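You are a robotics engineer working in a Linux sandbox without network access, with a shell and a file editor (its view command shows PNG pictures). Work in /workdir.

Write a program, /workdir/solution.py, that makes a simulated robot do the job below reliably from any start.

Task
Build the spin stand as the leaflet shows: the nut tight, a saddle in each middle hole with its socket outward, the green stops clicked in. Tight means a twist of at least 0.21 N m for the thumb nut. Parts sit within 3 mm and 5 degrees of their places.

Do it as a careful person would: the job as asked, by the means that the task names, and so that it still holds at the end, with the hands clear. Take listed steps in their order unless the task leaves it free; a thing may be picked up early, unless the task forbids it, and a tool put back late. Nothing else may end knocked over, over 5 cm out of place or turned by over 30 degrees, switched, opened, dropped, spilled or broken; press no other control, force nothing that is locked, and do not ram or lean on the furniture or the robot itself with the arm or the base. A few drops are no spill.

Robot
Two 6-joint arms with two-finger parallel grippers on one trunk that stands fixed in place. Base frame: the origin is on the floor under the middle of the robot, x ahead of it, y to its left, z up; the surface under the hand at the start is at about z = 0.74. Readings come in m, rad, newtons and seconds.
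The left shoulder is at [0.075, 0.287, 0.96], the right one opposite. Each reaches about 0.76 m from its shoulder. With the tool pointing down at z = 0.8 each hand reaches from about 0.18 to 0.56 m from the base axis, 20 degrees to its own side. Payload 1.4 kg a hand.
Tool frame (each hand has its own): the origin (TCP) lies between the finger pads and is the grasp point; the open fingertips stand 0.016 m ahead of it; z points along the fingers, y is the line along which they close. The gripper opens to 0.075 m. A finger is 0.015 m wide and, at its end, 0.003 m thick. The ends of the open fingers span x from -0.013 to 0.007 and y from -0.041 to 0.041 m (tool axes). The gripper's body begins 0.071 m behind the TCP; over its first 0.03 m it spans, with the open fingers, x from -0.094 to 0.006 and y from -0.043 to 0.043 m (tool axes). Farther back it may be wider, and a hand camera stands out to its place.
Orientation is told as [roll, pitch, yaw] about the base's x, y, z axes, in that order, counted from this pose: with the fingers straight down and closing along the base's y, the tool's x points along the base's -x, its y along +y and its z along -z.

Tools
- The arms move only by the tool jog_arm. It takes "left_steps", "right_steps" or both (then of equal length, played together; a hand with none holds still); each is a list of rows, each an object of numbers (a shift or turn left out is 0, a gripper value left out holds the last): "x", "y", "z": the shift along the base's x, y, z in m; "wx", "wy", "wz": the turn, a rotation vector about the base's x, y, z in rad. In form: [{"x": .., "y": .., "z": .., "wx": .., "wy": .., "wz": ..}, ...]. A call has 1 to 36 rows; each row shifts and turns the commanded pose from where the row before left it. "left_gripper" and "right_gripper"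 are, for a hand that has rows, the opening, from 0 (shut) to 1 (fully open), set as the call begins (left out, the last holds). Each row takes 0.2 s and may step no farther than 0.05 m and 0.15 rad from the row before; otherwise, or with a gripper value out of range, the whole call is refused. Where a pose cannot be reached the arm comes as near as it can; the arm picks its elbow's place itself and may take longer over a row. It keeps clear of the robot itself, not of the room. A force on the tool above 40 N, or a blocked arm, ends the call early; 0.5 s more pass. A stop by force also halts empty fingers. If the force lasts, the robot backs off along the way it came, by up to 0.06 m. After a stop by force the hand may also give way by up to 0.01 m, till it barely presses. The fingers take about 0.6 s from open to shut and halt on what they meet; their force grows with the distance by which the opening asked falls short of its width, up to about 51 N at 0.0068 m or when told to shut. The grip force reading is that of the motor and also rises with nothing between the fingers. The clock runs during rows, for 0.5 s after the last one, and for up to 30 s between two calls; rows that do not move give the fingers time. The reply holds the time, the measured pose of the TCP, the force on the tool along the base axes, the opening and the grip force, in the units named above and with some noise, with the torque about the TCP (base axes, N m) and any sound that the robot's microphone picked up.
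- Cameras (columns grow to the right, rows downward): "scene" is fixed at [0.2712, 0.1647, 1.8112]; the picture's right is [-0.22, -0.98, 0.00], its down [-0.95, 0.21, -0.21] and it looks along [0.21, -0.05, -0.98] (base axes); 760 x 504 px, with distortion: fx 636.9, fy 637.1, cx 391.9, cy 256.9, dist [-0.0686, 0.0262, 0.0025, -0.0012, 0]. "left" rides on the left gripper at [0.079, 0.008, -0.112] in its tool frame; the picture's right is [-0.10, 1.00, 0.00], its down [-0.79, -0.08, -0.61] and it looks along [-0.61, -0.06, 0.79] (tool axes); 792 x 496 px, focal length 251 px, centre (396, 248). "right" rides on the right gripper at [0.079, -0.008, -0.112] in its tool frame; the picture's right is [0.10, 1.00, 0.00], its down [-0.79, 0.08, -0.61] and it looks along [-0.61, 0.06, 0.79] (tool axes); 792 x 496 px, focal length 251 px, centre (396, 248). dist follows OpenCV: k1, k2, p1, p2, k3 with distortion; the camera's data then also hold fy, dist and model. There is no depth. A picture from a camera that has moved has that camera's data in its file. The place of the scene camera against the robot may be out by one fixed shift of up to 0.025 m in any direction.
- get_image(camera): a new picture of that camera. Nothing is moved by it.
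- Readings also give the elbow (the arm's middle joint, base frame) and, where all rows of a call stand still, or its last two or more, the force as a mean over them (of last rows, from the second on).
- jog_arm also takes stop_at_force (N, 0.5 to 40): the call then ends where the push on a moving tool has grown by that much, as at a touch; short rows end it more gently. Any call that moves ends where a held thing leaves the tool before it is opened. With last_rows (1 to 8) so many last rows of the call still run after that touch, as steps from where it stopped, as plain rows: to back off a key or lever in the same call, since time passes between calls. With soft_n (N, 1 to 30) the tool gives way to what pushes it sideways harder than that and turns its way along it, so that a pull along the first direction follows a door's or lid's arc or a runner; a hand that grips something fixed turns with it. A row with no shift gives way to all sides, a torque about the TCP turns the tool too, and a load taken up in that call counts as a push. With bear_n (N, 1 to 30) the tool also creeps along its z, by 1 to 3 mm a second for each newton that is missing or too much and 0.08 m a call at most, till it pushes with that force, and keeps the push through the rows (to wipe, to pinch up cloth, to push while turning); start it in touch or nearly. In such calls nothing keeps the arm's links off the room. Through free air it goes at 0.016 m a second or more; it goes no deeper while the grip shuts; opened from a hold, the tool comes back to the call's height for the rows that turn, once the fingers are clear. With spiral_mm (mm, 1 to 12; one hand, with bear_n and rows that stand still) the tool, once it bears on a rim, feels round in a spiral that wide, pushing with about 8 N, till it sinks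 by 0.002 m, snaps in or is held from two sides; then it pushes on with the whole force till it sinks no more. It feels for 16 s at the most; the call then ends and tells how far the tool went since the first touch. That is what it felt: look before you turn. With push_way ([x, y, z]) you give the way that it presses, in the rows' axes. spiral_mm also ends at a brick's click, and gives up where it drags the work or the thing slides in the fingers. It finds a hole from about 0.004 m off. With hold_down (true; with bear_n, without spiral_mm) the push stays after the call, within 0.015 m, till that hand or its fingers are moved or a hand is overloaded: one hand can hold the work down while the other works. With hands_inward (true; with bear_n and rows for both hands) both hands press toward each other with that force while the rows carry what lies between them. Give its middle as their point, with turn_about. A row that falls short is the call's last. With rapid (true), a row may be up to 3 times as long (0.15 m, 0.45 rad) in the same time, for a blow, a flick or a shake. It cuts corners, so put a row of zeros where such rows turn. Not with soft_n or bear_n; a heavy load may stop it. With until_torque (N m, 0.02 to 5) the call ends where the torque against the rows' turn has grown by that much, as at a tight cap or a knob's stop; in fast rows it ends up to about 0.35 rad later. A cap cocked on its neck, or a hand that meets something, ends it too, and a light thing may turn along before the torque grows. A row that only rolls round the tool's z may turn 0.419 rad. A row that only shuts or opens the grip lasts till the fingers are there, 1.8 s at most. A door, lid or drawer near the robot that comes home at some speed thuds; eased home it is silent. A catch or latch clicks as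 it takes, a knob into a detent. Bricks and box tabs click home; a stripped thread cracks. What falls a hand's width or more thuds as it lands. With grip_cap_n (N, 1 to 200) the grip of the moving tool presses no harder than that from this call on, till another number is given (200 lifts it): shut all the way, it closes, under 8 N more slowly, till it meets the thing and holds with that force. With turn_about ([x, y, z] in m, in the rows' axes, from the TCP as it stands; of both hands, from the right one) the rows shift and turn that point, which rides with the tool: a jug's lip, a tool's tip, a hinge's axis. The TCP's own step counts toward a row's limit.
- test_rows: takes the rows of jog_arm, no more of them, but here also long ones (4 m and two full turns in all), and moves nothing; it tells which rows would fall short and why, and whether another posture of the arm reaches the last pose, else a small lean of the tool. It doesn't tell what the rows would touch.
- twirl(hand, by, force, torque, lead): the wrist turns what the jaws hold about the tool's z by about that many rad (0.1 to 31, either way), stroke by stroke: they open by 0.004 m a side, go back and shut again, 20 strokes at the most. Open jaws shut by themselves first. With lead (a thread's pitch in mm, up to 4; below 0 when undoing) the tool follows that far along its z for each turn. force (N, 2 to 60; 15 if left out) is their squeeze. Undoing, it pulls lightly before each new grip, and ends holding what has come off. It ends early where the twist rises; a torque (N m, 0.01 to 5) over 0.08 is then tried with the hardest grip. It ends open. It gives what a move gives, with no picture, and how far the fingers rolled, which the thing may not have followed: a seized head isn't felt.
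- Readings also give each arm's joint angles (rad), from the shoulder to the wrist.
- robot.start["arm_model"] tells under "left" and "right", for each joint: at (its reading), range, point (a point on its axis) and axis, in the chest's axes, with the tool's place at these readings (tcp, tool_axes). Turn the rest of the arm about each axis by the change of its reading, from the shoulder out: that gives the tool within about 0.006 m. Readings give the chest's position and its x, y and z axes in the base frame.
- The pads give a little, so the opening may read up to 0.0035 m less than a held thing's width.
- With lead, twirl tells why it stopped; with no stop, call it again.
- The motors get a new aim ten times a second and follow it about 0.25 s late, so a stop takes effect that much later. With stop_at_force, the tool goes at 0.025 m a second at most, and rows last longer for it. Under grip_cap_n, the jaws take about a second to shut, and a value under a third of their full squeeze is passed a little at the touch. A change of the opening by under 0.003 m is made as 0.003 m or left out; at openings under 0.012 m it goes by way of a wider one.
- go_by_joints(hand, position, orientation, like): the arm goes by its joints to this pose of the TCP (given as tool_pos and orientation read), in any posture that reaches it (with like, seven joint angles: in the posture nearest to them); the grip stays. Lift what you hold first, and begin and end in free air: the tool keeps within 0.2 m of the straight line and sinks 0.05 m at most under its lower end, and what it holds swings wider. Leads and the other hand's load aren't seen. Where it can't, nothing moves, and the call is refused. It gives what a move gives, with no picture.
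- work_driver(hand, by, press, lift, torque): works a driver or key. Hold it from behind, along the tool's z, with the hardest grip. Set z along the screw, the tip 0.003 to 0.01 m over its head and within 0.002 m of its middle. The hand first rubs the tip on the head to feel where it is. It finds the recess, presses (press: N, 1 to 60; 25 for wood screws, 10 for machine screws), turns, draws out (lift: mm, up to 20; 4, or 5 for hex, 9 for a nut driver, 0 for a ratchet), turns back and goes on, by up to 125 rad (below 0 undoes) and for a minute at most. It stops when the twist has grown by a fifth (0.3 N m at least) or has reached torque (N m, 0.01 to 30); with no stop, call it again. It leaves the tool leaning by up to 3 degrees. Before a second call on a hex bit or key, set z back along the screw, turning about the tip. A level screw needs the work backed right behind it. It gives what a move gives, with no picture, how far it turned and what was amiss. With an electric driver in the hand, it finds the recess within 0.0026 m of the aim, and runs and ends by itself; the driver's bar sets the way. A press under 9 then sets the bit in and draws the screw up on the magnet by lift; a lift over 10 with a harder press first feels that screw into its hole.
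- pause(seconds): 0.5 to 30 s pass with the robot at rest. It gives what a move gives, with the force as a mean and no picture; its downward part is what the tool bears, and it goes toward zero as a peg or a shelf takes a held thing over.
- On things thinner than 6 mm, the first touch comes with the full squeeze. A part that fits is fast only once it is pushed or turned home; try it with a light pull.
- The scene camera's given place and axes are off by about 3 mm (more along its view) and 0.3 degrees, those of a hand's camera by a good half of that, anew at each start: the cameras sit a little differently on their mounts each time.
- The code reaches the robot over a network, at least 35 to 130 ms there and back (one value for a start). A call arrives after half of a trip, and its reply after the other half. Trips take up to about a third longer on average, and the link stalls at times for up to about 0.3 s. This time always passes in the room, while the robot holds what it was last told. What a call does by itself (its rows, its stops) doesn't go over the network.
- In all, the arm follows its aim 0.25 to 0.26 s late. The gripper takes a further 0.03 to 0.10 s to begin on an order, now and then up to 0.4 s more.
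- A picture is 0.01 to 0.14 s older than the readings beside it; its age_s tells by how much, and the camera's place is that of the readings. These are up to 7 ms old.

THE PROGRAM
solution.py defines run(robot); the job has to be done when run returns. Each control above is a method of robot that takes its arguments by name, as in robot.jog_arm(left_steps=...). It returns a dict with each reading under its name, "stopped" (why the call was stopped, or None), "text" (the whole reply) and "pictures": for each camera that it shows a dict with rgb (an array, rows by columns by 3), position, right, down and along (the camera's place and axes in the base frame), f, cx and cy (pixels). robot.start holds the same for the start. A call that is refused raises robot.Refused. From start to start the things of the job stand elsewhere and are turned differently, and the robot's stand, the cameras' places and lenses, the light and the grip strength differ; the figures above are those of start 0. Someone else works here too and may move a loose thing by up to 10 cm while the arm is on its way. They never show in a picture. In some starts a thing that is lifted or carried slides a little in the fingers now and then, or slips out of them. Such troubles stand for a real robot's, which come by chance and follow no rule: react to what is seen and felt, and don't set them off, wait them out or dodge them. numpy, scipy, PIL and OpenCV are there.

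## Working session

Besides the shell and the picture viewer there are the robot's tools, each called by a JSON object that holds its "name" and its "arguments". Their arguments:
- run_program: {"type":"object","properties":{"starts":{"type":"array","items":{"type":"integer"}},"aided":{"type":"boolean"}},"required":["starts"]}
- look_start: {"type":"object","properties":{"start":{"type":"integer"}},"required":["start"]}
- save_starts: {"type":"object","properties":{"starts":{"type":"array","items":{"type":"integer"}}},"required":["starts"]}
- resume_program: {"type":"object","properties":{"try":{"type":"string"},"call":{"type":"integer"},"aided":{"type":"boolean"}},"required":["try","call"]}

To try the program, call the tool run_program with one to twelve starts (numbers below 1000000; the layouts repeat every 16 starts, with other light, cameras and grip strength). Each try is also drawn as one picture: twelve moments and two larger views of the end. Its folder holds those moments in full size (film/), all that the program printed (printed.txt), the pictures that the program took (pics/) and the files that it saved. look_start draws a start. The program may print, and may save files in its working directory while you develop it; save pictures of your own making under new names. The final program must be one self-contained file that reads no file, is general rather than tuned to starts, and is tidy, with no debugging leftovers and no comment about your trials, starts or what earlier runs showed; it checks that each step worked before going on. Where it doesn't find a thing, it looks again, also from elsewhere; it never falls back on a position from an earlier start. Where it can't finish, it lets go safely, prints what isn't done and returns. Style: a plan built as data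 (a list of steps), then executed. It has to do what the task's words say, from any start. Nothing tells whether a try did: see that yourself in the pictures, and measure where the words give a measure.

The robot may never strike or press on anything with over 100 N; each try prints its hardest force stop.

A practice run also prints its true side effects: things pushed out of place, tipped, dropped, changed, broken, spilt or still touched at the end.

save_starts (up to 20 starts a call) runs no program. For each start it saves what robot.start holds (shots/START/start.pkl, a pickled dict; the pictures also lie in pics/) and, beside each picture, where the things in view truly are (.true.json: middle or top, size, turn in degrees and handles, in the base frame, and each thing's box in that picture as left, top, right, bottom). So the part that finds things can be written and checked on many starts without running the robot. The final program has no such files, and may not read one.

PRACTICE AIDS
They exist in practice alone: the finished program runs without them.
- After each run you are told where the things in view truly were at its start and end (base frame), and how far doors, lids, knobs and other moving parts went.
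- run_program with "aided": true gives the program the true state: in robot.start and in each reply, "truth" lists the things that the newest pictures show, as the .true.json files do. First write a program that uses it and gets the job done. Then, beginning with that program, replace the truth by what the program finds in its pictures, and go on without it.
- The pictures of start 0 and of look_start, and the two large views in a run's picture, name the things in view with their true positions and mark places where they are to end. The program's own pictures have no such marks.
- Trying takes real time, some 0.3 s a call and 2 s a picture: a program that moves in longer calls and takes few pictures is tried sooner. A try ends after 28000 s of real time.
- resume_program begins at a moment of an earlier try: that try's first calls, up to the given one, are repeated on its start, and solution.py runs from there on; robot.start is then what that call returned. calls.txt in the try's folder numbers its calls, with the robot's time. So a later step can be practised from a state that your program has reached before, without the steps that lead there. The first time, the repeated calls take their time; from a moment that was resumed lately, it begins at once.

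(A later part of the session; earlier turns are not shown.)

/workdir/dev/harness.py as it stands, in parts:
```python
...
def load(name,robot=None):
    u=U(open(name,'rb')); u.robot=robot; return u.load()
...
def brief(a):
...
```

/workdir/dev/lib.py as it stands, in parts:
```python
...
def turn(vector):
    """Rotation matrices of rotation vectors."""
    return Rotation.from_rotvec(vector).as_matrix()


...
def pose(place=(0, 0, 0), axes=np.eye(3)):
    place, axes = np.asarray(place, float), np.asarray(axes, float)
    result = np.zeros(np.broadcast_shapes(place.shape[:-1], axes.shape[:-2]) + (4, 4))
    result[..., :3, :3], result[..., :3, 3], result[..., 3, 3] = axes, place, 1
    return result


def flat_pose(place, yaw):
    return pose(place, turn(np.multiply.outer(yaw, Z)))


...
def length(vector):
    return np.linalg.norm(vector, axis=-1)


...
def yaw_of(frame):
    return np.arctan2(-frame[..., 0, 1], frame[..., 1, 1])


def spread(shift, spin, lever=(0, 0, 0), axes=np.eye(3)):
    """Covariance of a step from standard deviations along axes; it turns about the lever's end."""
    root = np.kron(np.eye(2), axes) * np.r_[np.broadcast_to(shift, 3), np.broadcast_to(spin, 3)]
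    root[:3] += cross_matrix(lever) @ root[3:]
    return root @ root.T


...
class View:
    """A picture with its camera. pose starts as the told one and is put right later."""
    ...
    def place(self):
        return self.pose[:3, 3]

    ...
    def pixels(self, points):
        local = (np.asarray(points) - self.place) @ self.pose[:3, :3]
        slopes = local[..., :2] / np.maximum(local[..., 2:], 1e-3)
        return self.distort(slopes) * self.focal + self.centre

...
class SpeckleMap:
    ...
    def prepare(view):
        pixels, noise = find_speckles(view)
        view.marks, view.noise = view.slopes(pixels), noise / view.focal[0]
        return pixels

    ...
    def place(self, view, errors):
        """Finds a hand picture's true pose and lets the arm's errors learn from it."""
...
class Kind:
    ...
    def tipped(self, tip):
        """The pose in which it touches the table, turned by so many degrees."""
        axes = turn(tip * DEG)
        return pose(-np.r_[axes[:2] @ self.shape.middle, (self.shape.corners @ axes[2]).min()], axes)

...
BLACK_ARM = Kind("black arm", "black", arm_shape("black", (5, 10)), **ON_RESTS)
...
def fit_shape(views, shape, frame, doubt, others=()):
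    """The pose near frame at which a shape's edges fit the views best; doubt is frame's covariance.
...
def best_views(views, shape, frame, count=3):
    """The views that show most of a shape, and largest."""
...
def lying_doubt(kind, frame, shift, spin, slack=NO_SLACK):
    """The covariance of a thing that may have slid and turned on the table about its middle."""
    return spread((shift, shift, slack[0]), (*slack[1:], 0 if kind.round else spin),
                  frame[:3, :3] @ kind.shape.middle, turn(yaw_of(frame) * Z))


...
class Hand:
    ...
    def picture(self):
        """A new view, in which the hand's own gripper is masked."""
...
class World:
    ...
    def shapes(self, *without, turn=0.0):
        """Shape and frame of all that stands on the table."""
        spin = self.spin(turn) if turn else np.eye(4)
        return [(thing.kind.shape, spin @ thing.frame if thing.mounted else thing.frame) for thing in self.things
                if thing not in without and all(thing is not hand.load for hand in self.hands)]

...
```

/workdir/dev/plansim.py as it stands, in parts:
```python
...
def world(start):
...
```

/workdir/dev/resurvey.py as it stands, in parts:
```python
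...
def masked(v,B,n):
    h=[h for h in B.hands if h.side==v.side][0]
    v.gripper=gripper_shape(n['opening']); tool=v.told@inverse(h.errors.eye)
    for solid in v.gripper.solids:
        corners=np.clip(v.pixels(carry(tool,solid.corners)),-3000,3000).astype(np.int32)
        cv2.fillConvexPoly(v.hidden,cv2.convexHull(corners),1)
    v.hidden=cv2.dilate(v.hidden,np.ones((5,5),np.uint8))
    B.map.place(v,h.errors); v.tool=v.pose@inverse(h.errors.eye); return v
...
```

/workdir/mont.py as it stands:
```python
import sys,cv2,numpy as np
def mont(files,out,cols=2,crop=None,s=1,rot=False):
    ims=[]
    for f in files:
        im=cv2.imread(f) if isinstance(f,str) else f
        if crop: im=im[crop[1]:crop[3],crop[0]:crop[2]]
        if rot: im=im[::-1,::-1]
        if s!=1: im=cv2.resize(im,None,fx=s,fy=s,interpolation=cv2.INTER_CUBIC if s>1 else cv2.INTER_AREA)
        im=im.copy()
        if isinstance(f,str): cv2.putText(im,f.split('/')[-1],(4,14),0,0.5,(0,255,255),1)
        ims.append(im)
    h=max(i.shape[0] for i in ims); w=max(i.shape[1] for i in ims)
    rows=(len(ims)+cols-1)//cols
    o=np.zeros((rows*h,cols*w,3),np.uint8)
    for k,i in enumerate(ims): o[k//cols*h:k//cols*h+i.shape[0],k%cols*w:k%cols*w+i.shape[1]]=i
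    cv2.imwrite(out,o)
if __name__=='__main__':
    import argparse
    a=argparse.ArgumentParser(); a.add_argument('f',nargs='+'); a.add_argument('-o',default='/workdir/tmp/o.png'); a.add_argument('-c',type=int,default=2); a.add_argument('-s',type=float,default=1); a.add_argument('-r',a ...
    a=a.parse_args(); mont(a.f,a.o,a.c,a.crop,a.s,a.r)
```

```bash
cd /workdir; cat src/h_hand.py; cat dev/harness.py | head -150
```

```text
# ---------------------------------------------------------------- one arm

ROW_KEYS = ("x", "y", "z", "wx", "wy", "wz")
FULL_OPENING = 0.075
RUN_UP = np.array([0.006, 0.01, 0.01, 0.025, 0.025, 0.025])
STIFFNESS = np.array([200, 200, 200, 10, 10, 10])
SLOW = 0.1


def paced(side, path, speed):
    """Joint aims, one for each row, along a path of joint angles, starting and ending gently."""
    path = np.asarray(path)
    fine = np.concatenate([np.linspace(a, b, 10, endpoint=False) for a, b in zip(path, path[1:])] + [path[-1:]])
    poses = forward(side, fine)
    steps = step_between(poses[:-1], poses[1:])
    effort = np.max([length(steps[:, :3]) / 0.045, length(steps[:, 3:]) / 0.135,
                     np.abs(np.diff(fine, axis=0)).max(-1) / 0.16], 0) / speed
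    way = np.r_[0, np.cumsum(effort + 1e-9)]
    for count in itertools.count(1):
        rates = np.minimum(np.minimum(np.arange(1, count + 1), np.arange(count, 0, -1)) / 3, 1)
        if rates.sum() >= way[-1]:
            marks = np.cumsum(rates) / rates.sum() * way[-1]
            return np.stack([np.interp(marks, way, column) for column in fine.T], -1)


class Hand:
    """An arm with its gripper and camera. Poses are true ones, in the frame of the map.

    aim is where the joints should come to rest, on average, if nothing is in the tool's way.
    """

    def __init__(self, robot, side):
        self.robot, self.side, self.outward = robot, side, 1 if side == "left" else -1
        self.read(robot.start)
        self.errors = ArmErrors(side, inverse(read_tool(robot.start, side)) @ View(robot.start["pictures"][side]).told)
        self.aim = self.joints
        self.load = self.held = self.taken = self.width = None
        self.heard, self.setbacks = "", []
        self.parked = self.busy = False

    def read(self, reply):
        self.reply = reply
        self.joints = solve_joints(self.side, read_tool(reply, self.side))
        self.opening = reply[self.side + "_opening"]
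        self.force = np.array(reply.get(self.side + "_mean force", reply[self.side + "_force"]))
        self.twist = reply[self.side + "_torque"][2]

    @property
    def tool(self):
        return self.errors.tool(self.joints)

    @property
    def aimed(self):
        return self.errors.tool(self.aim)

    @property
    def lost_load(self):
        return self.load is not None and self.opening < self.width - 8 * MM

    @property
    def held_up(self):
        """How far above its aim the tool has come to rest."""
        return (self.tool - self.aimed)[2, 3]

    def room(self, tools):
        return joint_room(self.side, self.errors.joints(tools))

    def joints_for(self, tool):
        return within_range(self.side, self.errors.joints(tool))

    def play(self, aims, opening=None, **stops):
        """Sends joint aims as rows. Tells whether they ended early, as the stops allow."""
        grip = {} if opening is None else {self.side + "_gripper": float(np.clip(opening / FULL_OPENING, 0, 1))}
        poses = forward(self.side, np.vstack([self.aim, aims]))
        rows = [dict(zip(ROW_KEYS, map(float, step))) for step in step_between(poses[:-1], poses[1:])]
        self.parked = False
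        for first in range(0, len(rows), 36):
            self.read(self.robot.jog_arm(**{self.side + "_steps": rows[first:first + 36]}, **grip, **stops))
            self.heard += self.reply.get("heard") or ""
            if self.reply["stopped"] or "out of reach" in self.reply["text"]:
                self.aim = self.joints
                if stops and self.reply["stopped"]:
                    return True
                raise Trouble(f"the {self.side} arm fell short: {self.reply['stopped'] or 'out of reach'}")
        self.aim = np.array(aims[-1])
        if self.lost_load:
            raise Trouble(f"the {self.load.kind.name} slipped out of the fingers")
        return False

    def set_opening(self, opening):
        self.play([self.aim], opening)

    def follow(self, path, speed, opening=None):
        self.play(paced(self.side, [self.aim, *path], speed), opening)

    def glide_to(self, tool, speed=SLOW):
        """Moves the aim along a straight line."""
        step = step_between(self.aimed, tool)
        count = int(length(step[:3]) / (10 * MM)) + 1
        self.follow(self.joints_for(nudged(self.aimed, np.outer(np.arange(1, count + 1) / count, step))), speed)

    def way_up(self, tool):
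        return Z if self.load else way_up(tool)

    def rise(self, height):
        goal = shifted(self.aimed, height * self.way_up(self.aimed))
        self.glide_to(goal, 3 * SLOW)
        if not self.load and length((self.tool - self.aimed)[:3, 3]) > 8 * MM:
            self.learn_aim(1.0)
            self.glide_to(goal, 3 * SLOW)

    def sink_to(self, tool):
        """Comes down onto a pose after a short run-up, so that friction always acts alike."""
        goal = self.joints_for(tool)
        rise = self.joints_for(shifted(tool, 10 * MM * Z)) - goal
        start = within_range(self.side, goal + np.where(rise < -0.002, -1, 1) * np.maximum(np.abs(rise), RUN_UP))
        self.play(np.vstack([paced(self.side, [self.aim, start], 3 * SLOW), start, paced(self.side, [start, goal], SLOW)]))

    def press(self, tools, force):
        """Pushes down at a pose or along poses. The soft joints are aimed past them by as much as the force will bend them."""
        path = [joints - force * jacobian(self.side, joints)[2] / STIFFNESS for joints in np.atleast_2d(self.joints_for(tools))]
        path = np.clip(path, JOINT_RANGE[:, 0] + 0.03, JOINT_RANGE[:, 1] - 0.03)
        self.play(np.vstack([paced(self.side, [self.aim, *path], 2 * SLOW), path[-1]]))

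    def feel_down(self):
        """Lets a held thing that bears on a rim find its hole, and pushes it on lightly. A stop then slackens the arm."""
        if not self.play([self.aim] * 2, bear_n=4, spiral_mm=4, push_way=[0, 0, -1]):
            self.aim = self.joints
            self.play(self.joints_for(shifted(self.tool, np.outer(np.arange(1, 7), -2 * MM * Z))), stop_at_force=1.5)

    def learn_aim(self, share):
        """Takes in where the joints have come to rest in free air."""
        if self.force[2] > 9 and self.held_up > 3 * MM:
            raise Trouble(f"the {self.side} hand has come down on something")
        self.aim = self.aim + share * (self.joints - self.aim)

    def picture(self):
        """A new view, in which the hand's own gripper is masked."""
        view = View(self.robot.get_image(camera=self.side)["pictures"][self.side], self.side)
        self.joints = self.errors.joints_of(view)
        view.gripper = gripper_shape(self.opening)
        tool = view.told @ inverse(self.errors.eye)
        for solid in view.gripper.solids:
            corners = np.clip(view.pixels(carry(tool, solid.corners)), -3000, 3000).astype(np.int32)
            cv2.fillConvexPoly(view.hidden, cv2.convexHull(corners), 1)
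        view.hidden = cv2.dilate(view.hidden, np.ones((5, 5), np.uint8))
        return view

    def find_eye(self, views):
        """Finds how the camera truly sits on the gripper, from the fingers in its views."""
        steps = []
        for view in views:
            own = view.unmasked()
            own.pose = self.errors.told_eye
            fit = fit_shape([own], view.gripper, np.eye(4), spread(2 * MM, 0.002))
            steps.append(step_between(np.eye(4), fit.frame))
        self.errors.eye = inverse(nudged(np.eye(4), np.median(steps, 0))) @ self.errors.told_eye


"""Development only: runs lib with tracing, checkpoints and resuming."""
import os,sys; sys.path.insert(0,'/workdir/dev')
from rec import *
import lib,traceback,functools,io,json
from lib import *
np.set_printoptions(precision=1,suppress=True,linewidth=200,floatmode='fixed')
KINDS={k.name:k for k in (BASE,JIG,LEAFLET)+PARTS}
class P(pickle.Pickler):
    def persistent_id(s,o):
        if isinstance(o,Kind): return ('k',o.name)
        if isinstance(o,Rec): return ('r',)
class U(pickle.Unpickler):
    robot=None
    def persistent_load(s,p): return KINDS[p[1]] if p[0]=='k' else s.robot
def save(B,name):
    for h in B.hands: h.reply=strip(h.reply)
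    with open(name,'wb') as f: P(f).dump(B)
def load(name,robot=None):
    u=U(open(name,'rb')); u.robot=robot; return u.load()
G={'depth':0,'rec':None,'out':None,'pics':0}
def say(*a):
    if G['out']: print(f"{G['rec'].n:4d}"+' '*G['depth'],*a,file=G['out'],flush=True)
def describe(T):
    z=T[:3,2]; y=T[:3,1]; yaw=np.arctan2(-y[0],y[1]); h=np.array([np.cos(yaw),np.sin(yaw),0])
    return f'{(T[:3,3]-TABLE*Z)*1e3} y{yaw/DEG:.0f} l{np.arctan2(z@h,-z[2])/DEG:.0f} r{np.arcsin(y[2])/DEG:.0f}'
def st(s): return f'{s[:3]*1e3}mm {s[3:]/DEG}deg'
def brief(a):
    if isinstance(a,Hand): return a.side
    if isinstance(a,Thing): return f'{a.kind.name}@{((a.place-TABLE*Z)*1e3).round().astype(int)}'+(f'U{a.frame[2,:3].round().astype(int)}' if a.upset else '')
    if isinstance(a,Seat): return a.kind.name
    if isinstance(a,Move): return f'[{a.hand.side} {brief(a.thing)} {describe(a.tool)} open{a.opening*1e3:.0f} turn{a.turn/DEG:.0f} c{a.cost:.1f}]' if a.hand else '[none]'
    if isinstance(a,np.ndarray): return describe(a) if a.shape==(4,4) else st(a) if a.shape==(6,) else str(a*1e3) if a.shape==(3,) else f'arr{a.shape}'
    if isinstance(a,(float,np.floating)): return f'{a:.4g}'
    if isinstance(a,(bool,np.bool_,int,str)): return str(a)
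    return '.'
def trace(cls,name,result=True):
    f=getattr(cls,name)
    @functools.wraps(f)
    def g(s,*a,**k):
        say(name,*[brief(x) for x in a]); G['depth']+=1
        try:
            r=f(s,*a,**k)
            if result and r is not None: say('->',brief(r))
            return r
        except Trouble as e:
            if not hasattr(e,'said'): say('SURPRISE' if isinstance(e,Surprise) else 'TROUBLE',e); e.said=1
            raise
        finally: G['depth']-=1
    setattr(cls,name,g)
def install():
    names={id(k.shape):k.name for k in KINDS.values()}
    f0=lib.fit_shape
    def fit(views,shape,frame,doubt,others=()):
        r=f0(views,shape,frame,doubt,others)
        if len(views)>1 and sys._getframe(2).f_code.co_name in ('offset_of','trial_'): say(f'  fit review {names[id(shape)]} q{r.quality:.2f} n{r.points} d{st(step_between(frame,r.frame))}')
        if len(views)==1 and hasattr(views[0],'call') and id(shape) in names and not G.get('quiet'):
            who=sys._getframe(1).f_code.co_name
            say(f'  fit {who} {names[id(shape)]} q{r.quality:.2f} n{r.points} d{st(step_between(frame,r.frame))}')
            G['rec'].note(kind=names[id(shape)],call=views[0].call,start=frame,frame=r.frame,quality=r.quality,who=who,doubt=doubt)
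        return r
    lib.fit_shape=fit
    l0=Observer.look
    def look(s,hand):
        v=l0(s,hand); v.call=G['rec'].n
        say(f'look {hand.side} hits {v.hits}/{len(v.marks)} sd{np.sqrt(np.trace(v.doubt[:3,:3]))*1e3:.2f} tool {describe(v.tool)} vs model {(v.tool-hand.tool)[:3,3]*1e3}')
        G['rec'].note(view=v.call,pose=v.pose,tool=v.tool,tone=v.table_tone,opening=hand.opening,held=hand.held if hand.load else None,load=hand.load.kind.name if hand.load else None,
                      things=[(t.kind.name,t.frame,t.mounted) for t in s.world.things if t is not hand.load],side=hand.side)
        return v
    Observer.look=look
    p0=Hand.play
    def play(s,aims,opening=None,**k):
        try: return p0(s,aims,opening,**k)
        finally:
            say(f'  {sys._getframe(2).f_code.co_name}.{sys._getframe(1).f_code.co_name} {s.side[0]} rows{len(aims)} trail{(s.tool-s.aimed)[:3,3]*1e3} F{s.force} Tz{s.reply[s.side+"_torque"][2]:.2f} open{s.opening*1e3:.1f}',
                *[f'{k}={v}' for k,v in s.reply.items() if k in('stopped','heard') and v])
    Hand.play=play
    for cls in (Observer,Builder):
        for n,f in list(vars(cls).items()):
            if callable(f) and not n.startswith('_') and n not in QUIET: trace(cls,n)
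    s0=lib.search
    def search(views,kind,count,others,*a):
        r=s0(views,kind,count,others,*a); say('search',kind.name,count,*[f'{brief(Thing(kind,f.frame))} q{f.quality:.2f}' for f in r]); return r
    lib.search=search
QUIET=('replanning','fill','travel','fit_mounted','look','in_front','fit_held','refit_held','refit_carrier','refit_lying','park','scene','find_loose_things')
def begin(robot,resume=None):
    rec=Rec(robot); G['rec']=rec; G['out']=open('trace.txt','w'); install()
    if resume: B=load(f'/workdir/runs/{resume[0]}/state_{resume[1]}.pkl',rec); rec.n=B.call
    else: B=Builder(rec)
    return B
def checkpoint(B,name):
    B.call=G['rec'].n; save(B,f'state_{name}.pkl'); say(f'=== state {name} at call {B.call} cpu {time.process_time():.0f}')
class Enough(BaseException): pass
def drive(B,first=0,last=99,troubles=99):
    """The plan with checkpoints; the first round begins at step first."""
    S={'first':first,'n':0}
    m0=Builder.mount
    def mount(s,seat): m0(s,seat); checkpoint(s,f'm{len(s.world.rotor)}')
    Builder.mount=mount
    def wrap_step(i,name,skill):
        def f(b,*a):
            if i<S['first']: return
            S['first']=0
            if i>last: raise Enough
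            n=G['rec'].n; say('=== step',i,name)
            try: getattr(b,skill.__name__)(*a)
            except Exception as e:
                if not isinstance(e,Trouble): say('ERROR',traceback.format_exc()[-900:])
                S['n']+=1; checkpoint(b,f't{S["n"]}')
                if S['n']>=troubles: print('stop at trouble',e); raise Enough
                raise
            if G['rec'].n>n and skill.__name__ in ('survey','make_room','tighten'): checkpoint(b,f'{skill.__name__}{S["n"]}')
        return f
    try: carry_out(B,[(name,wrap_step(i,name,skill),*a) for i,(name,skill,*a) in enumerate(PLAN)])
    except Enough: pass
def guarded(B,f):
    try: f()
    except Exception: say(traceback.format_exc()[-700:] if not isinstance(sys.exc_info()[1],Trouble) else ''); print(traceback.format_exc()[-200:]); checkpoint(B,'error')
```

```bash
cd /workdir; grep -H "slipped out" runs/*/trace.txt | grep TROUBLE | sed 's/runs\///; s/\/trace.txt:/ /; s/  */ /g; s/TROUBLE the//; s/slipped out of the fingers//' | tr '\n' ';'; echo; ls runs | wc -l; ls runs/035_start68/*.pkl runs/030_start58/*.pkl | xargs -n1 basename | tr '\n' ' '; grep -E "=== state|TROUBLE" runs/035_start68/trace.txt | cut -c1-70; echo; grep -E "=== state|TROUBLE" runs/030_start58/trace.txt | cut -c1-70
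```

```text
028_start17 280  black arm ;028_start17 280  black arm ;028_start17 280  black arm ;028_start21 310  silver arm ;028_start21 310  silver arm ;028_start21 310  silver arm ;
74
log.pkl state_m1.pkl state_m2.pkl state_m3.pkl state_m4.pkl state_m5.pkl state_m6.pkl state_m7.pkl state_m8.pkl state_survey0.pkl state_survey1.pkl state_survey10.pkl state_survey11.pkl state_survey2.pkl state_survey3.pkl state_survey4.pkl state_survey5.pkl state_survey6.pkl state_survey7.pkl state_survey8.pkl state_survey9.pkl state_t1.pkl state_t10.pkl state_t11.pkl state_t12.pkl state_t2.pkl state_t3.pkl state_t4.pkl state_t5.pkl state_t6.pkl state_t7.pkl state_t8.pkl state_t9.pkl log.pkl state_m1.pkl state_m2.pkl state_m3.pkl state_m4.pkl state_m5.pkl state_m6.pkl state_m7.pkl state_m8.pkl state_make_room0.pkl state_survey0.pkl state_survey1.pkl state_survey10.pkl state_survey11.pkl state_survey2.pkl state_survey3.pkl state_survey4.pkl state_survey5.pkl state_survey6.pkl state_survey7.pkl state_survey8.pkl state_survey9.pkl state_t1.pkl state_t10.pkl state_t11.pkl state_t12.pkl state_t2.pkl state_t3.pkl state_t4.pkl state_t5.pkl state_t6.pkl state_t7.pkl state_t8.pkl state_t9.pkl   25 === state survey0 at call 25 cpu 27
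  45 === state make_room0 at call 45 cpu 34
  80 === state m1 at call 80 cpu 36
 112 === state m2 at call 112 cpu 39
 143 === state m3 at call 143 cpu 41
 146      TROUBLE the red hub is not where it was
 146 === state t1 at call 146 cpu 41
 172 === state survey1 at call 172 cpu 73
 204 === state m4 at call 204 cpu 76
 253 === state m5 at call 253 cpu 81
 269      TROUBLE the left arm fell short: stopped in row 6 (left hand
 269 === state t2 at call 269 cpu 84
 295 === state survey2 at call 295 cpu 115
 335    TROUBLE the black arm is not where it was
 335 === state t3 at call 335 cpu 130
 362 === state survey3 at call 362 cpu 162
 371     TROUBLE the fingers missed the black arm
 371 === state t4 at call 371 cpu 165
 397 === state survey4 at call 397 cpu 190
 404      TROUBLE the right hand has come down on something
 404 === state t5 at call 404 cpu 197
 431 === state survey5 at call 431 cpu 224
 446      TROUBLE the right hand has come down on something
 446 === state t6 at call 446 cpu 239
 472 === state survey6 at call 472 cpu 266
 579   TROUBLE no good grip on the black arm
 579 === state t7 at call 579 cpu 315
 605 === state survey7 at call 605 cpu 343
 653   TROUBLE the black arm doesn't sit right
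 653 === state t8 at call 653 cpu 347
 680 === state survey8 at call 680 cpu 370
 707 === state m6 at call 707 cpu 373
 735   TROUBLE the clamp disc doesn't sit right
 735 === state t9 at call 735 cpu 375
 761 === state survey9 at call 761 cpu 398
 788 === state m7 at call 788 cpu 400
 814 === state m8 at call 814 cpu 402
 912   TROUBLE the thumb nut doesn't sit right
 912 === state t10 at call 912 cpu 405
 941 === state survey10 at call 941 cpu 424
 967   TROUBLE the thumb nut doesn't sit right
 967 === state t11 at call 967 cpu 427
 996 === state survey11 at call 996 cpu 447
1023   TROUBLE the thumb nut doesn't sit right
1023 === state t12 at call 1023 cpu 449

  25 === state survey0 at call 25 cpu 20
  53 === state m1 at call 53 cpu 23
  68    TROUBLE the right arm fell short: stopped in row 7 (right hand
  68 === state t1 at call 68 cpu 24
  94 === state survey1 at call 94 cpu 46
 123 === state m2 at call 123 cpu 48
 151 === state m3 at call 151 cpu 50
 179 === state m4 at call 179 cpu 52
 226 === state m5 at call 226 cpu 58
 239      TROUBLE the right arm fell short: stopped in row 15 (right h
 239 === state t2 at call 239 cpu 61
 265 === state survey2 at call 265 cpu 83
 351  TROUBLE the black arm doesn't go into its place
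 351 === state t3 at call 351 cpu 94
 387 === state survey3 at call 387 cpu 115
 398    TROUBLE the right arm fell short: stopped in row 5 (right hand
 398 === state t4 at call 398 cpu 116
 424 === state survey4 at call 424 cpu 136
 464 === state m6 at call 464 cpu 140
 493 === state m7 at call 493 cpu 142
 538 === state m8 at call 538 cpu 146
 583  TROUBLE the left arm fell short: stopped in row 1 (left hand): t
 583 === state t5 at call 583 cpu 149
 612 === state survey5 at call 612 cpu 164
 641   TROUBLE the thumb nut doesn't sit right
 641 === state t6 at call 641 cpu 166
 670 === state survey6 at call 670 cpu 182
 698   TROUBLE the thumb nut doesn't sit right
 698 === state t7 at call 698 cpu 185
 727 === state survey7 at call 727 cpu 200
 756  TROUBLE the left arm fell short: out of reach
 756 === state t8 at call 756 cpu 202
 785 === state survey8 at call 785 cpu 216
 811   TROUBLE the thumb nut doesn't sit right
 811 === state t9 at call 811 cpu 219
 840 === state survey9 at call 840 cpu 233
 866   TROUBLE the thumb nut doesn't sit right
 866 === state t10 at call 866 cpu 236
 895 === state survey10 at call 895 cpu 254
 923   TROUBLE the thumb nut doesn't sit right
 923 === state t11 at call 923 cpu 258
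 952 === state survey11 at call 952 cpu 270
 977   TROUBLE the thumb nut doesn't sit right
 977 === state t12 at call 977 cpu 272
```

```bash
cd /workdir; ls runs | tr '\n' ' '; echo; for r in runs/0[23]*; do [ -f $r/trace.txt ] && awk -v r=${r#runs/} '/ take \[/{last=$0} /TROUBLE.*(fell short: stopped|slipped)/{ if (last ~ /arm@/) {sub(/^ */,"",last); print r, $1, substr(last,1,110)} }' $r/trace.txt | uniq; done; sed -n '/^ 253 === state/,/^ 269 === state/p' runs/035_start68/trace.txt | cut -c1-170
```

```text
002_start2 003_start0 004_start0 004_start1 004_start12 004_start2 005_start2 006_start2 007_start1 007_start2 008_start0 009_start8 010_start8 011_start8 012_start11 012_start8 013_start11 014_start11 015_start11 016_start11 017_start11 018_start11 019_start11 020_start11 021_start0 022_start11 023_start11 024_start11 025_start0 025_start10 025_start3 025_start4 026_start10 027_start10 028_start17 028_start18 028_start21 028_start22 028_start23 028_start29 029_start32 029_start33 029_start34 029_start37 029_start38 029_start39 029_start41 029_start44 029_start45 029_start46 030_start51 030_start52 030_start53 030_start55 030_start56 030_start58 030_start59 030_start61 030_start62 030_start63 031_start63 032_start61 033_start61 034_start59 035_start64 035_start65 035_start66 035_start68 035_start69 035_start70 035_start71 035_start74 035_start75 035_start77 
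028_start17 280 215   take [left black arm@[640  -9  13] [636.4  31.8  28.4] y-90 l26 r26 open36 turn0 c5.0]
028_start17 381 366   take [right black arm@[ 418 -453   -3] [ 375.0 -452.7   15.4] y-1 l36 r-0 open36 turn0 c4.3]
028_start17 383 366   take [right black arm@[ 418 -453   -3] [ 375.0 -452.7   15.4] y-1 l36 r-0 open36 turn0 c4.3]
028_start21 310 252   take [left silver arm@[679 275  12] [674.7 312.6  28.2] y90 l9 r-26 open36 turn0 c2.9]
029_start38 322 312   take [right black arm@[ 572 -359    0] [ 587.4 -359.3   16.8] y-0 l36 r0 open36 turn0 c2.6]
030_start56 220 203    take [right black arm@[ 628 -157   12] [ 625.2 -138.4   29.4] y90 l17 r-20 open36 turn0 c4.3]
030_start58 239 226    take [right black arm@[ 624 -246   10] [ 620.2 -267.0   26.5] y-95 l4 r15 open36 turn0 c4.2]
030_start58 398 387   take [right black arm@[ 490 -420    0] [ 522.7 -419.8   15.6] y0 l36 r0 open36 turn0 c3.0]
030_start63 254 241   take [right black arm@[ 450 -360    0] [ 432.4 -345.2   17.6] y-40 l24 r0 open36 turn0 c1.5]
035_start68 269 253    take [left black arm@[630 -57  12] [627.1 -31.4  24.6] y90 l-30 r-20 open36 turn0 c4.7]
 253 === state m5 at call 253 cpu 81
 253 === step 8 the black arm
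 253 mount black arm
 253  fetch black arm
 253   lay_aside [left black arm@[630 -57  12] [627.1 -31.4  24.6] y90 l-30 r-20 open36 turn0 c4.7]
 253    take [left black arm@[630 -57  12] [627.1 -31.4  24.6] y90 l-30 r-20 open36 turn0 c4.7]
 253     reach [left black arm@[630 -57  12] [627.1 -31.4  24.6] y90 l-30 r-20 open36 turn0 c4.7]
 253      go left [613.3 -31.4  62.1] y90 l-30 r-20 0.036
 254         travel.follow l rows2 trail[ 2.5 -1.1 -4.1] F[ 0.6 -0.3 -2.7] Tz0.03 open29.5
 255         travel.follow l rows30 trail[-1.0 -0.4 -0.8] F[-8.9  3.2  2.1] Tz0.02 open36.3
 255      align left . [1.0 0.0 9.5] 2
 256       look left hits 6/13 sd0.79 tool [609.8 -34.7  60.0] y89 l-29 r-20 vs model [-0.2 -0.5 -0.2]
 256         fit fit_lying black arm q0.67 n408 d[0.4 0.3 0.2]mm [-0.0 -0.0  0.1]deg
 257         align.sink_to l rows11 trail[ 1.9  0.8 -0.5] F[ 3.2 -1.0  0.4] Tz0.09 open36.3
 258       look left hits 6/12 sd0.76 tool [623.4 -28.0  47.9] y91 l-30 r-20 vs model [ 0.5  0.6 -0.1]
 258         fit fit_lying black arm q0.66 n415 d[-0.2 -0.1  0.0]mm [-0.0  0.0 -0.3]deg
 259         align.sink_to l rows9 trail[ 2.8 -0.8  3.2] F[-4.7  2.2  1.4] Tz0.11 open36.3
 260       look left hits 5/12 sd0.75 tool [623.2 -31.1  49.1] y90 l-30 r-21 vs model [0.6 0.3 0.2]
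 260         fit fit_lying black arm q0.67 n416 d[-0.1 -0.1  0.1]mm [-0.0  0.0 -0.0]deg
 261         align.sink_to l rows10 trail[-0.7  1.1 -0.1] F[-5.5  2.4  1.4] Tz0.10 open36.3
 262       look left hits 6/13 sd0.71 tool [619.2 -29.6  45.5] y90 l-30 r-20 vs model [ 0.2  0.2 -0.0]
 262         fit fit_lying black arm q0.67 n415 d[0.1 0.2 0.0]mm [-0.0  0.0  0.1]deg
 262       -> [619.6 -31.3  45.7] y90 l-30 r-20
 263        glide_to.follow l rows10 trail[ 1.4 -1.6  2.3] F[-10.3   4.2   2.6] Tz0.07 open36.3
 264       glide_to.follow l rows2 trail[ 2.3 -2.7  2.5] F[-10.6   4.1   2.4] Tz0.08 open36.3
 265       take.set_opening l rows1 trail[ 0.4 -2.9  1.7] F[-3.5  1.6  3.4] Tz0.20 open23.2
 265     find_grip left [  16.6    1.6 -717.2] y-10 l31 r-18
 266      look left hits 6/11 sd0.65 tool [627.3 -34.4  24.0] y90 l-30 r-20 vs model [-0.1 -0.2 -0.0]
 266        fit fit_held black arm q0.68 n266 d[-0.7 -0.4  0.1]mm [-0.0 -0.0 -0.2]deg
 266      -> [  14.1    1.6 -719.3] y-10 l32 r-17
 267       glide_to.follow l rows4 trail[-2.8 -0.3 -9.0] F[10.7 -5.3 -4.6] Tz0.02 open23.2
 267    put_down left arr(64, 4, 4) arr(64,)
 268     look left hits 6/14 sd0.69 tool [622.8 -32.2  36.3] y89 l-30 r-19 vs model [-0.4 -0.6 -1.0]
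 268       fit fit_held black arm q0.74 n264 d[-0.1 -0.0  0.1]mm [-0.3 -0.1  0.0]deg
 268       fit fit_held black arm q0.74 n265 d[-0.1  0.0  0.0]mm [-0.4 -0.1 -0.0]deg
 268     go left [361.5 442.4  41.2] y80 l-30 r-20 0.0232
 269        travel.follow l rows34 trail[0.0 0.0 0.0] F[1.1 0.4 0.5] Tz-0.02 open0.0 stopped=stopped in row 6 (left hand): the held thing left the tool; the commanded pos
 269      TROUBLE the left arm fell short: stopped in row 6 (left hand): the held thing left the tool; the commanded pose is now the measured one
 269 === state t2 at call 269 cpu 84
```

```bash
cd /workdir; for r in runs/02[589]* runs/03[05]*; do [ -f $r/trace.txt ] && awk -v r=${r#runs/} '/ take \[/{last=$0; n++} /TROUBLE.*(held thing left|slipped)/{ if (last!=done) {done=last; l=last; sub(/^ *[0-9]* *take /,"",l); gsub(/@\[[^]]*\]/,"",l); gsub(/\[[-0-9. ]*\]/,"",l); s=s sprintf(" | #%d call%s %s", n, $1, substr(l,2,40))} } END{ if (s) print r, "takes", n, s}' $r/trace.txt; done; echo; grep -h " take \[.* arm@" runs/02[589]*/trace.txt runs/03[05]*/trace.txt | sed 's/.* r\(-*[0-9]*\) open.*/\1/' | tr -d - | sort -n | uniq -c | tr '\n' ';'
```

```text
028_start17 takes 12  | #6 call280 left black arm  y-90 l26 r26 open36 turn
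028_start21 takes 7  | #7 call310 left silver arm  y90 l9 r-26 open36 turn
029_start38 takes 15  | #10 call322 right black arm  y-0 l36 r0 open36 turn0
029_start39 takes 10  | #4 call128 left red hub  y106 l0 r0 open70 turn0 c0
030_start56 takes 23  | #7 call220 right black arm  y90 l17 r-20 open36 tur
030_start58 takes 13  | #2 call68 right ball cage  y30 l24 r-0 open50 turn | #8 call239 right black arm  y-95 l4 r15 open36 turn | #10 call398 right black arm  y0 l36 r0 open36 turn0 
030_start59 takes 29  | #24 call832 right saddle  y-90 l-12 r8 open58 turn0 
030_start63 takes 22  | #9 call254 right black arm  y-40 l24 r0 open36 turn
035_start68 takes 17  | #9 call269 left black arm  y90 l-30 r-20 open36 tur

     88 0;      1 6;      2 7;      4 8;      1 10;      6 11;     30 15;     22 20;      1 21;      1 23;     13 26;      1 27;
```

```bash
cd /workdir; for x in "029_start38 322" "030_start58 398" "030_start63 254" "030_start56 220" "030_start58 239" "028_start21 310" "028_start17 280"; do set -- $x; echo "== $1"; grep -B9 -m1 -E "^ *$2 .*TROUBLE" runs/$1/trace.txt | grep -E "set_opening|follow|go |fit_held|sink" | sed 's/  */ /g; s/stopped=stopped in//; s/the commanded.*//' | cut -c1-135; done
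```

```text
== 029_start38
 317 align.sink_to r rows9 trail[-0.2 0.3 -0.1] F[-5.7 0.6 1.9] Tz0.04 open36.0
 319 glide_to.follow r rows5 trail[-0.8 -0.2 0.2] F[-2.8 1.4 4.6] Tz0.02 open36.0
 320 take.set_opening r rows1 trail[-0.1 -0.1 0.0] F[-2.2 -0.1 3.5] Tz0.10 open21.1
 322 glide_to.follow r rows4 trail[0.0 0.0 0.0] F[ 0.9 0.2 -0.8] Tz0.03 open0.0  row 4 (right hand): the held thing left the tool; 
== 030_start58
 396 fit fit_held black arm q0.86 n284 d[ 0.6 -1.4 -0.1]mm [ 0.0 0.0 -0.3]deg
 397 glide_to.follow r rows4 trail[-0.2 0.2 -5.3] F[ 0.2 -0.4 -5.3] Tz0.04 open21.1
 397 go right [487.9 73.8 150.0] y22 l36 r-0 0.0211
 398 travel.follow r rows24 trail[0.0 0.0 0.0] F[ 1.7 1.2 -0.7] Tz0.00 open0.0  row 5 (right hand): the held thing left the tool; 
== 030_start63
 252 fit fit_held black arm q0.81 n321 d[ 0.2 -0.1 0.0]mm [ 0.0 0.0 -0.0]deg
 253 glide_to.follow r rows4 trail[-0.0 -1.9 -5.6] F[ 0.7 -0.4 -5.9] Tz0.04 open21.6
 253 go right [442.3 52.2 149.9] y19 l24 r-0 0.0216
 254 travel.follow r rows21 trail[0.0 0.0 0.0] F[0.2 0.4 0.7] Tz-0.03 open0.0  row 6 (right hand): the held thing left the tool; 
== 030_start56
 217 fit fit_held black arm q0.63 n413 d[ 0.4 -0.0 -0.0]mm [-0.0 -0.0 -0.0]deg
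 218 glide_to.follow r rows4 trail[-1.5 -0.7 -8.9] F[ 0.6 0.4 -4.7] Tz0.06 open23.0
 219 fit fit_held black arm q0.60 n414 d[1.1 0.0 0.2]mm [-0.0 -0.3 0.2]deg
 219 fit fit_held black arm q0.63 n435 d[ 3.2 -0.6 -2.9]mm [ 0.1 -7.0 0.3]deg
 219 go right [ 555.8 -411.3 46.0] y20 l17 r-20 0.023
 220 travel.follow r rows18 trail[0.0 0.0 0.0] F[ 2.5 0.1 -0.7] Tz0.00 open0.0  row 11 (right hand): the held thing left the tool; 
== 030_start58
 236 fit fit_held black arm q0.57 n364 d[ 1.3 -0.1 0.1]mm [0.0 0.0 0.2]deg
 237 glide_to.follow r rows4 trail[-1.5 -1.2 -8.7] F[-1.0 -0.1 -3.4] Tz0.02 open22.9
 238 fit fit_held black arm q0.54 n374 d[ 0.7 -0.3 0.1]mm [-0.2 0.1 0.3]deg
 238 fit fit_held black arm q0.55 n366 d[0.7 0.6 0.6]mm [-0.3 0.1 0.3]deg
 238 go right [ 500.6 -422.3 47.1] y1 l8 r15 0.0229
 239 travel.follow r rows25 trail[0.0 0.0 0.0] F[ 1.5 -0.5 -0.5] Tz0.04 open0.0  row 15 (right hand): the held thing left the tool; 
== 028_start21
 308 align.sink_to l rows11 trail[1.8 0.1 1.7] F[-10.5 4.0 -3.2] Tz0.01 open22.5
 309 fit fit_held silver arm q0.45 n327 d[-0.9 -2.3 0.0]mm [-0.5 0.5 -0.3]deg
 309 fit fit_held silver arm q0.49 n323 d[ 0.2 0.1 -0.5]mm [-0.2 -0.2 -0.4]deg
 310 align.sink_to l rows12 trail[-3.9 2.8 1.0] F[ 1.0 -0.6 0.1] Tz0.06 open9.5
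== 028_start17
 276 fit fit_held black arm q0.65 n327 d[-0.5 -0.2 -0.4]mm [-0.2 0.4 -0.2]deg
 277 align.sink_to l rows11 trail[0.4 0.6 0.2] F[-8.7 2.1 -1.7] Tz0.01 open23.1
 278 glide_to.follow l rows26 trail[-4.4 2.2 1.2] F[ 7.9 -1.2 3.3] Tz0.12 open23.1
 279 glide_to.follow l rows5 trail[-5.7 2.8 2.8] F[3.8 1.0 4.0] Tz0.10 open23.1
 280 glide_to.follow l rows11 trail[-4.8 3.6 7.2] F[ 8.0 0.7 13.3] Tz0.14 open9.5
```

```bash
cd /workdir; cat src/e_shapes.py; sed -n 1,60p dev/ovs.py
```

```text
# ---------------------------------------------------------------- shapes

# Ranges of (red over green, blue over green, green), as logarithms against the table's tone.
COLOURS = {
    "yellow": [(-0.05, 0.6), (-3.0, -0.7), (-1.8, 1.0)],
    "green": [(-3.0, -0.4), (-1.0, 0.6), (-2.2, 0.7)],
    "red": [(0.25, 3.5), (-0.45, 0.8), (-3.5, 0.3)],
    "blue": [(-3.0, -0.35), (0.33, 1.6), (-2.5, 0.3)],
    "black": [(-0.3, 0.1), (0.0, 0.6), (-3.5, -0.65)],
    "steel": [(-0.25, 0.0), (0.11, 0.5), (-1.0, 1.0)],
    "white": [(-0.25, -0.02), (0.12, 0.5), (-0.1, 1.2)],
    "brass": [(0.05, 0.6), (-1.6, -0.45), (-1.6, 0.7)],
    "wood": [(0.1, 0.5), (-0.9, -0.2), (-1.3, 0.4)],
}


class Solid:
    """A convex piece of one colour: its planes, and its edges with the normals on their two sides."""

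    def __init__(self, corners, colour=None):
        self.corners, self.colour = np.asarray(corners, float), colour
        hull = ConvexHull(self.corners)
        self.planes = np.unique(hull.equations.round(7), axis=0)
        normals, edges = hull.equations[:, :3], []
        for facet, (indices, neighbours) in enumerate(zip(hull.simplices, hull.neighbors)):
            for corner, other in enumerate(neighbours):
                if other > facet and normals[facet] @ normals[other] < 0.99999:
                    edges.append([*self.corners[np.delete(indices, corner)], normals[facet], normals[other]])
        self.edges = np.array(edges)
        self.middle = (self.corners.min(0) + self.corners.max(0)) / 2
        self.radius = length(self.corners - self.middle).max()

    def distance(self, points):
        """A lower bound on the distance of points; below zero inside."""
        return (points @ self.planes[:, :3].T + self.planes[:, 3]).max(-1)

    def blocks(self, eye, points):
        """Whether the piece stands between an eye and points."""
        at_eye = self.planes[:, :3] @ eye + self.planes[:, 3]
        rise = at_eye - (points @ self.planes[:, :3].T + self.planes[:, 3])
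        crossing = at_eye / np.where(np.abs(rise) < 1e-12, 1e-12, rise)
        enter = np.where(rise > -1e-12, crossing, 0).max(-1)
        return np.maximum(enter, 0) < np.where(rise < -1e-12, crossing, 1).min(-1, initial=1)


def circle(radius, height, sides=32, middle=(0, 0)):
    angles = np.arange(sides) * 2 * np.pi / sides
    return np.c_[radius * np.cos(angles) + middle[0], radius * np.sin(angles) + middle[1],
                 np.full(sides, height)] * MM


def lathe(colour, *profile, sides=32):
    """A round piece through (radius, height) pairs in mm."""
    return Solid(np.vstack([circle(radius, height, sides) for radius, height in profile]), colour)


def box(colour, xs, ys, zs):
    return Solid(np.array(list(itertools.product(xs, ys, zs))) * MM, colour)


def hole(colour, radius, height, middle=(0, 0), facing=Z):
    """The rim of a hole in a level face, as edges."""
    rim = circle(radius, height, 24, middle)
    after = np.roll(rim, -1, 0)
    return colour, np.stack([rim, after, np.tile(facing, (24, 1)), unit(rim.mean(0) - (rim + after) / 2)], 1)


def in_pieces(edges):
    """The edges cut into pieces of 6 mm at most."""
    counts = np.ceil(length(edges[:, 1] - edges[:, 0]) / (6 * MM)).astype(int)
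    pieces = np.repeat(edges, counts, 0)
    span = (pieces[:, 1] - pieces[:, 0]) / np.repeat(counts, counts)[:, None]
    pieces[:, 0] += span * np.concatenate([np.arange(count) for count in counts])[:, None]
    pieces[:, 1] = pieces[:, 0] + span
    return pieces


class Shape:
    """Solids and holes. A part's origin is the middle of its underside, with z up."""

    def __init__(self, solids, holes=()):
        self.solids = solids
        groups = [(solid.colour, self.free_edges(solid)) for solid in solids if solid.colour] + list(holes)
        self.edges = np.vstack([edges for _, edges in groups] or [np.zeros((0, 4, 3))])
        self.ranges = np.array([COLOURS[colour] for colour, edges in groups for _ in edges])
        self.corners = np.vstack([solid.corners for solid in solids])
        self.middle = (self.corners.min(0) + self.corners.max(0)) / 2
        self.radius = length(self.corners - self.middle).max()

    def free_edges(self, solid):
        """The edges of a solid, without those where it joins another."""
        edges = in_pieces(solid.edges)
        first, second = edges[:, 2], edges[:, 3]
        cosine = (first * second).sum(-1, keepdims=True)
        free = np.ones(len(edges), bool)
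        for face, side in ((first, second), (second, first)):
            probes = edges[:, :2].mean(1) + 0.1 * MM * face - 0.4 * MM * unit(side - cosine * face)
            for other in self.solids:
                free &= (other is solid) | (other.distance(probes) > 0)
        return edges[free]

    def inside(self, colour):
        """Points well inside the solids of a colour."""
        return np.vstack([0.35 * solid.middle + 0.65 * solid.corners for solid in self.solids if solid.colour == colour])

    def distance(self, frame, points):
        """A lower bound on the distance of points, exact enough within 5 cm."""
        local = carry(inverse(frame), points)
        result = np.maximum(self.corners.min(0) - local, local - self.corners.max(0)).max(-1)
        near = result < 0.05
        if near.any():
            result[near] = np.min([solid.distance(local[near]) for solid in self.solids], 0)
        return result

    def blocks(self, frame, eye, points):
        eye, points = carry(inverse(frame), eye), carry(inverse(frame), points)
        rays, result = unit(points - eye), np.zeros(len(points), bool)
        for solid in self.solids:
            way = solid.middle - eye
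            near = ~result & (way @ way - (rays @ way) ** 2 < solid.radius ** 2)
            if near.any():
                result[near] = solid.blocks(eye, points[near])
        return result


"""ovs.py PREFIX start:call[:nth|:f|:c] ... : overlays from several runs"""
from ov import *
import ov
pre=sys.argv[1]; args=sys.argv[2:]; cols=3; size=380
if '-c' in args: i=args.index('-c'); cols=int(args[i+1]); del args[i:i+2]
if '-s' in args: i=args.index('-s'); size=int(args[i+1]); del args[i:i+2]
C={}; ims=[]
for a in args:
    s,c,*k=a.split(':'); run=f'{pre}_start{s}'; c=int(c)
    if run not in C: C[run]=views(run)
    V,N,F=C[run]
    while c not in V: c+=1
    if c not in N:
        im=picture(run,V[c])['rgb'][...,::-1]
        im=cv2.resize(im[30:330,200:560] if k==['c'] else im,(size,int(size*(300/360 if k==['c'] else 504/760))),interpolation=cv2.INTER_CUBIC)
    else:
        v=getview(run,V,N,c)
        if k==['f']: im=cv2.resize(v.rgb[::-1,::-1,::-1],None,fx=size/792,fy=size/792,interpolation=cv2.INTER_AREA)
        elif k==['c']: im=cv2.resize((255*(v.rgb[::-1,::-1,::-1][90:330,276:516]/255.)**0.7).astype(np.uint8),(size,size),interpolation=cv2.INTER_CUBIC)
        else:
            f=F[c][int(k[0]) if k else -1]; S=KINDS[f['kind']].shape
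            oth=[(KINDS[n].shape,fr) for n,fr,m in N[c]['things'] if not(n==f['kind'] and np.linalg.norm(fr[:3,3]-f['start'][:3,3])<0.012)]
            im=overlay(v,[(S,f['frame'])],size=size,pad=14,others=[(v.gripper,v.tool)]+oth,gam=0.7)
    im=np.ascontiguousarray(im); cv2.putText(im,a,(3,14),0,0.5,(0,255,255),1); ims.append(im)
mont(ims,'/workdir/tmp/o.png',cols)
```

```bash
cd /workdir; cat > dev/notch.py <<'EOF'
import sys; sys.path.insert(0,'/workdir/dev')
from resurvey import *
import copy
def views_of(run,n):
    E=load(f'/workdir/runs/{run}/state_survey{n}.pkl')
    V,N,F=ov.views(run); calls=[c for c in V if c<=E.call]
    s=[c for c in calls if V[c][2]['camera']=='scene'][-1]
    sv=View(picture(run,V[s])); E.map.prepare(sv); sv.pose=E.scene_pose
    views=[sv]+[masked(View(picture(run,V[c]),N[c]['side']),E,N[c]) for c in calls if c>s and c in N]
    return E,[v for v in views if v.side is None or v.hits]
def notch_shape(kind):
    s=copy.copy(kind.shape); keep=(np.abs(s.edges[:,:2,0])<11.8*MM).all(1)
    s.edges,s.ranges=s.edges[keep],s.ranges[keep]; return s
FLIP=pose((0,0,10*MM),turn(X*np.pi))
if __name__=='__main__':
  for a in sys.argv[1:]:
    run,n=a.split(':'); E,views=views_of(run,n)
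    for t in E.world.things:
        if t.kind in ARMS and not t.mounted:
            k=t.kind; others=E.world.shapes(t); ch=best_views(views,k.shape,t.frame,4); line=f'{a} {brief(t)}'
            fl=flat_pose(np.r_[t.place[:2],TABLE],yaw_of(t.frame))
            cands=[('up',t.frame),('edge',fl@k.tipped(90*X))]
            for name,fr in cands:
                f=fit_shape(ch,k.shape,fr,lying_doubt(k,fr,4*MM,0.03,k.slack if fr[2,3]>TABLE+2*MM and name=='up' else NO_SLACK),others)
                f=fit_shape(ch,k.shape,f.frame,lying_doubt(k,f.frame,1.5*MM,0.02),others)
                ns=notch_shape(k); nv=best_views(views,ns,f.frame,4)
                q=[fit_shape(nv,ns,g,spread(0.3*MM,0.002),others) for g in (f.frame,f.frame@FLIP)]
                line+=f' | {name} q{f.quality:.2f} n{f.points} notch {q[0].quality:.2f}/{q[0].points} flip {q[1].quality:.2f}/{q[1].points}'
            print(line,flush=True)
EOF
cd dev; python3 notch.py 035_start68:0 035_start68:2 035_start68:3 035_start68:4 035_start68:5 035_start68:6 035_start68:7 035_start68:8 030_start58:0 030_start58:2 030_start58:3 030_start58:4 2>&1 | tail -20
```

```text
035_start68:0 silver arm@[629 281  12] | up q0.65 n1156 notch 0.73/163 flip 0.31/94 | edge q0.52 n714 notch 0.57/68 flip 0.26/123
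035_start68:0 black arm@[630 -56  13] | up q0.80 n1752 notch 0.79/181 flip 0.21/199 | edge q0.53 n1141 notch 0.39/139 flip 0.27/138
035_start68:2 black arm@[663 -51   0] | up q0.53 n1298 notch 0.56/148 flip 0.31/159 | edge q0.90 n1305 notch 0.79/156 flip 0.36/150
035_start68:3 black arm@[ 650 -119   13] | up q0.45 n1401 notch 0.39/138 flip 0.31/145 | edge q0.46 n1205 notch 0.44/142 flip 0.48/134
035_start68:4 black arm@[ 671 -123    0] | up q0.57 n1237 notch 0.49/146 flip 0.34/162 | edge q0.91 n1123 notch 0.80/142 flip 0.39/135
035_start68:5 black arm@[ 678 -123    0] | up q0.61 n1299 notch 0.64/160 flip 0.33/172 | edge q0.89 n1177 notch 0.78/167 flip 0.39/160
035_start68:6 black arm@[ 678 -116   -3] | up q0.61 n1386 notch 0.50/123 flip 0.39/131 | edge q0.84 n1260 notch 0.49/135 flip 0.45/127
035_start68:7 black arm@[ 571 -361    0] | up q0.70 n1134 notch 0.54/155 flip 0.45/177 | edge q0.44 n1030 notch 0.30/158 flip 0.47/169
035_start68:8 black arm@[459 112  99] | up q0.77 n1534 notch 0.41/161 flip 0.51/205 | edge q0.11 n745 notch 0.00/0 flip 0.00/0
030_start58:0 silver arm@[736  75  13] | up q0.56 n959 notch 0.34/103 flip 0.43/72 | edge q0.30 n1005 notch 0.17/92 flip 0.03/86
030_start58:0 black arm@[ 624 -246   11] | up q0.78 n1199 notch 0.57/126 flip 0.23/139 | edge q0.48 n953 notch 0.38/136 flip 0.33/127
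030_start58:2 black arm@[ 542 -319    7] | up q0.56 n1027 notch 0.52/138 flip 0.31/164 | edge q0.34 n875 notch 0.29/148 flip 0.19/146
030_start58:3 black arm@[ 490 -420    0] | up q0.77 n1024 notch 0.77/135 flip 0.42/151 | edge q0.42 n1015 notch 0.32/153 flip 0.31/150
030_start58:4 black arm@[ 496 -422    0] | up q0.77 n946 notch 0.76/89 flip 0.39/102 | edge q0.49 n856 notch 0.32/96 flip 0.31/90
```

```bash
cd /workdir/dev; cat > notchpic.py <<'EOF'
from notch import *
from tools import mont
ims=[]
for a in sys.argv[1:]:
    run,n=a.split(':'); E,views=views_of(run,n)
    t=[t for t in E.world.things if t.kind is BLACK_ARM][0]
    ns=notch_shape(t.kind)
    for v in best_views(views,ns,t.frame,3):
        c=v.pixels(t.middle); r=0.04*v.focal[0]/length(t.middle-v.place)
        M=np.array([[2*r/300,0,c[0]-r],[0,2*r/300,c[1]-r]])
        im=cv2.warpAffine(v.rgb[...,::-1],M,(300,300),flags=cv2.WARP_INVERSE_MAP|cv2.INTER_CUBIC)
        im=(255*(im/255.)**0.55).astype(np.uint8)
        up=v.pixels(t.middle+0.01*Z)-c; ang=np.degrees(np.arctan2(up[0],-up[1]))
        im=cv2.warpAffine(im,cv2.getRotationMatrix2D((150,150),ang,1),(300,300))
        cv2.putText(im,a[4:],(3,14),0,0.5,(0,255,255),1); ims.append(im)
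mont(ims,'/workdir/tmp/o.png',6)
EOF
python3 notchpic.py 035_start68:0 035_start68:2 035_start68:6 035_start68:7 030_start58:2 030_start58:3
```

```text
(no output)
```

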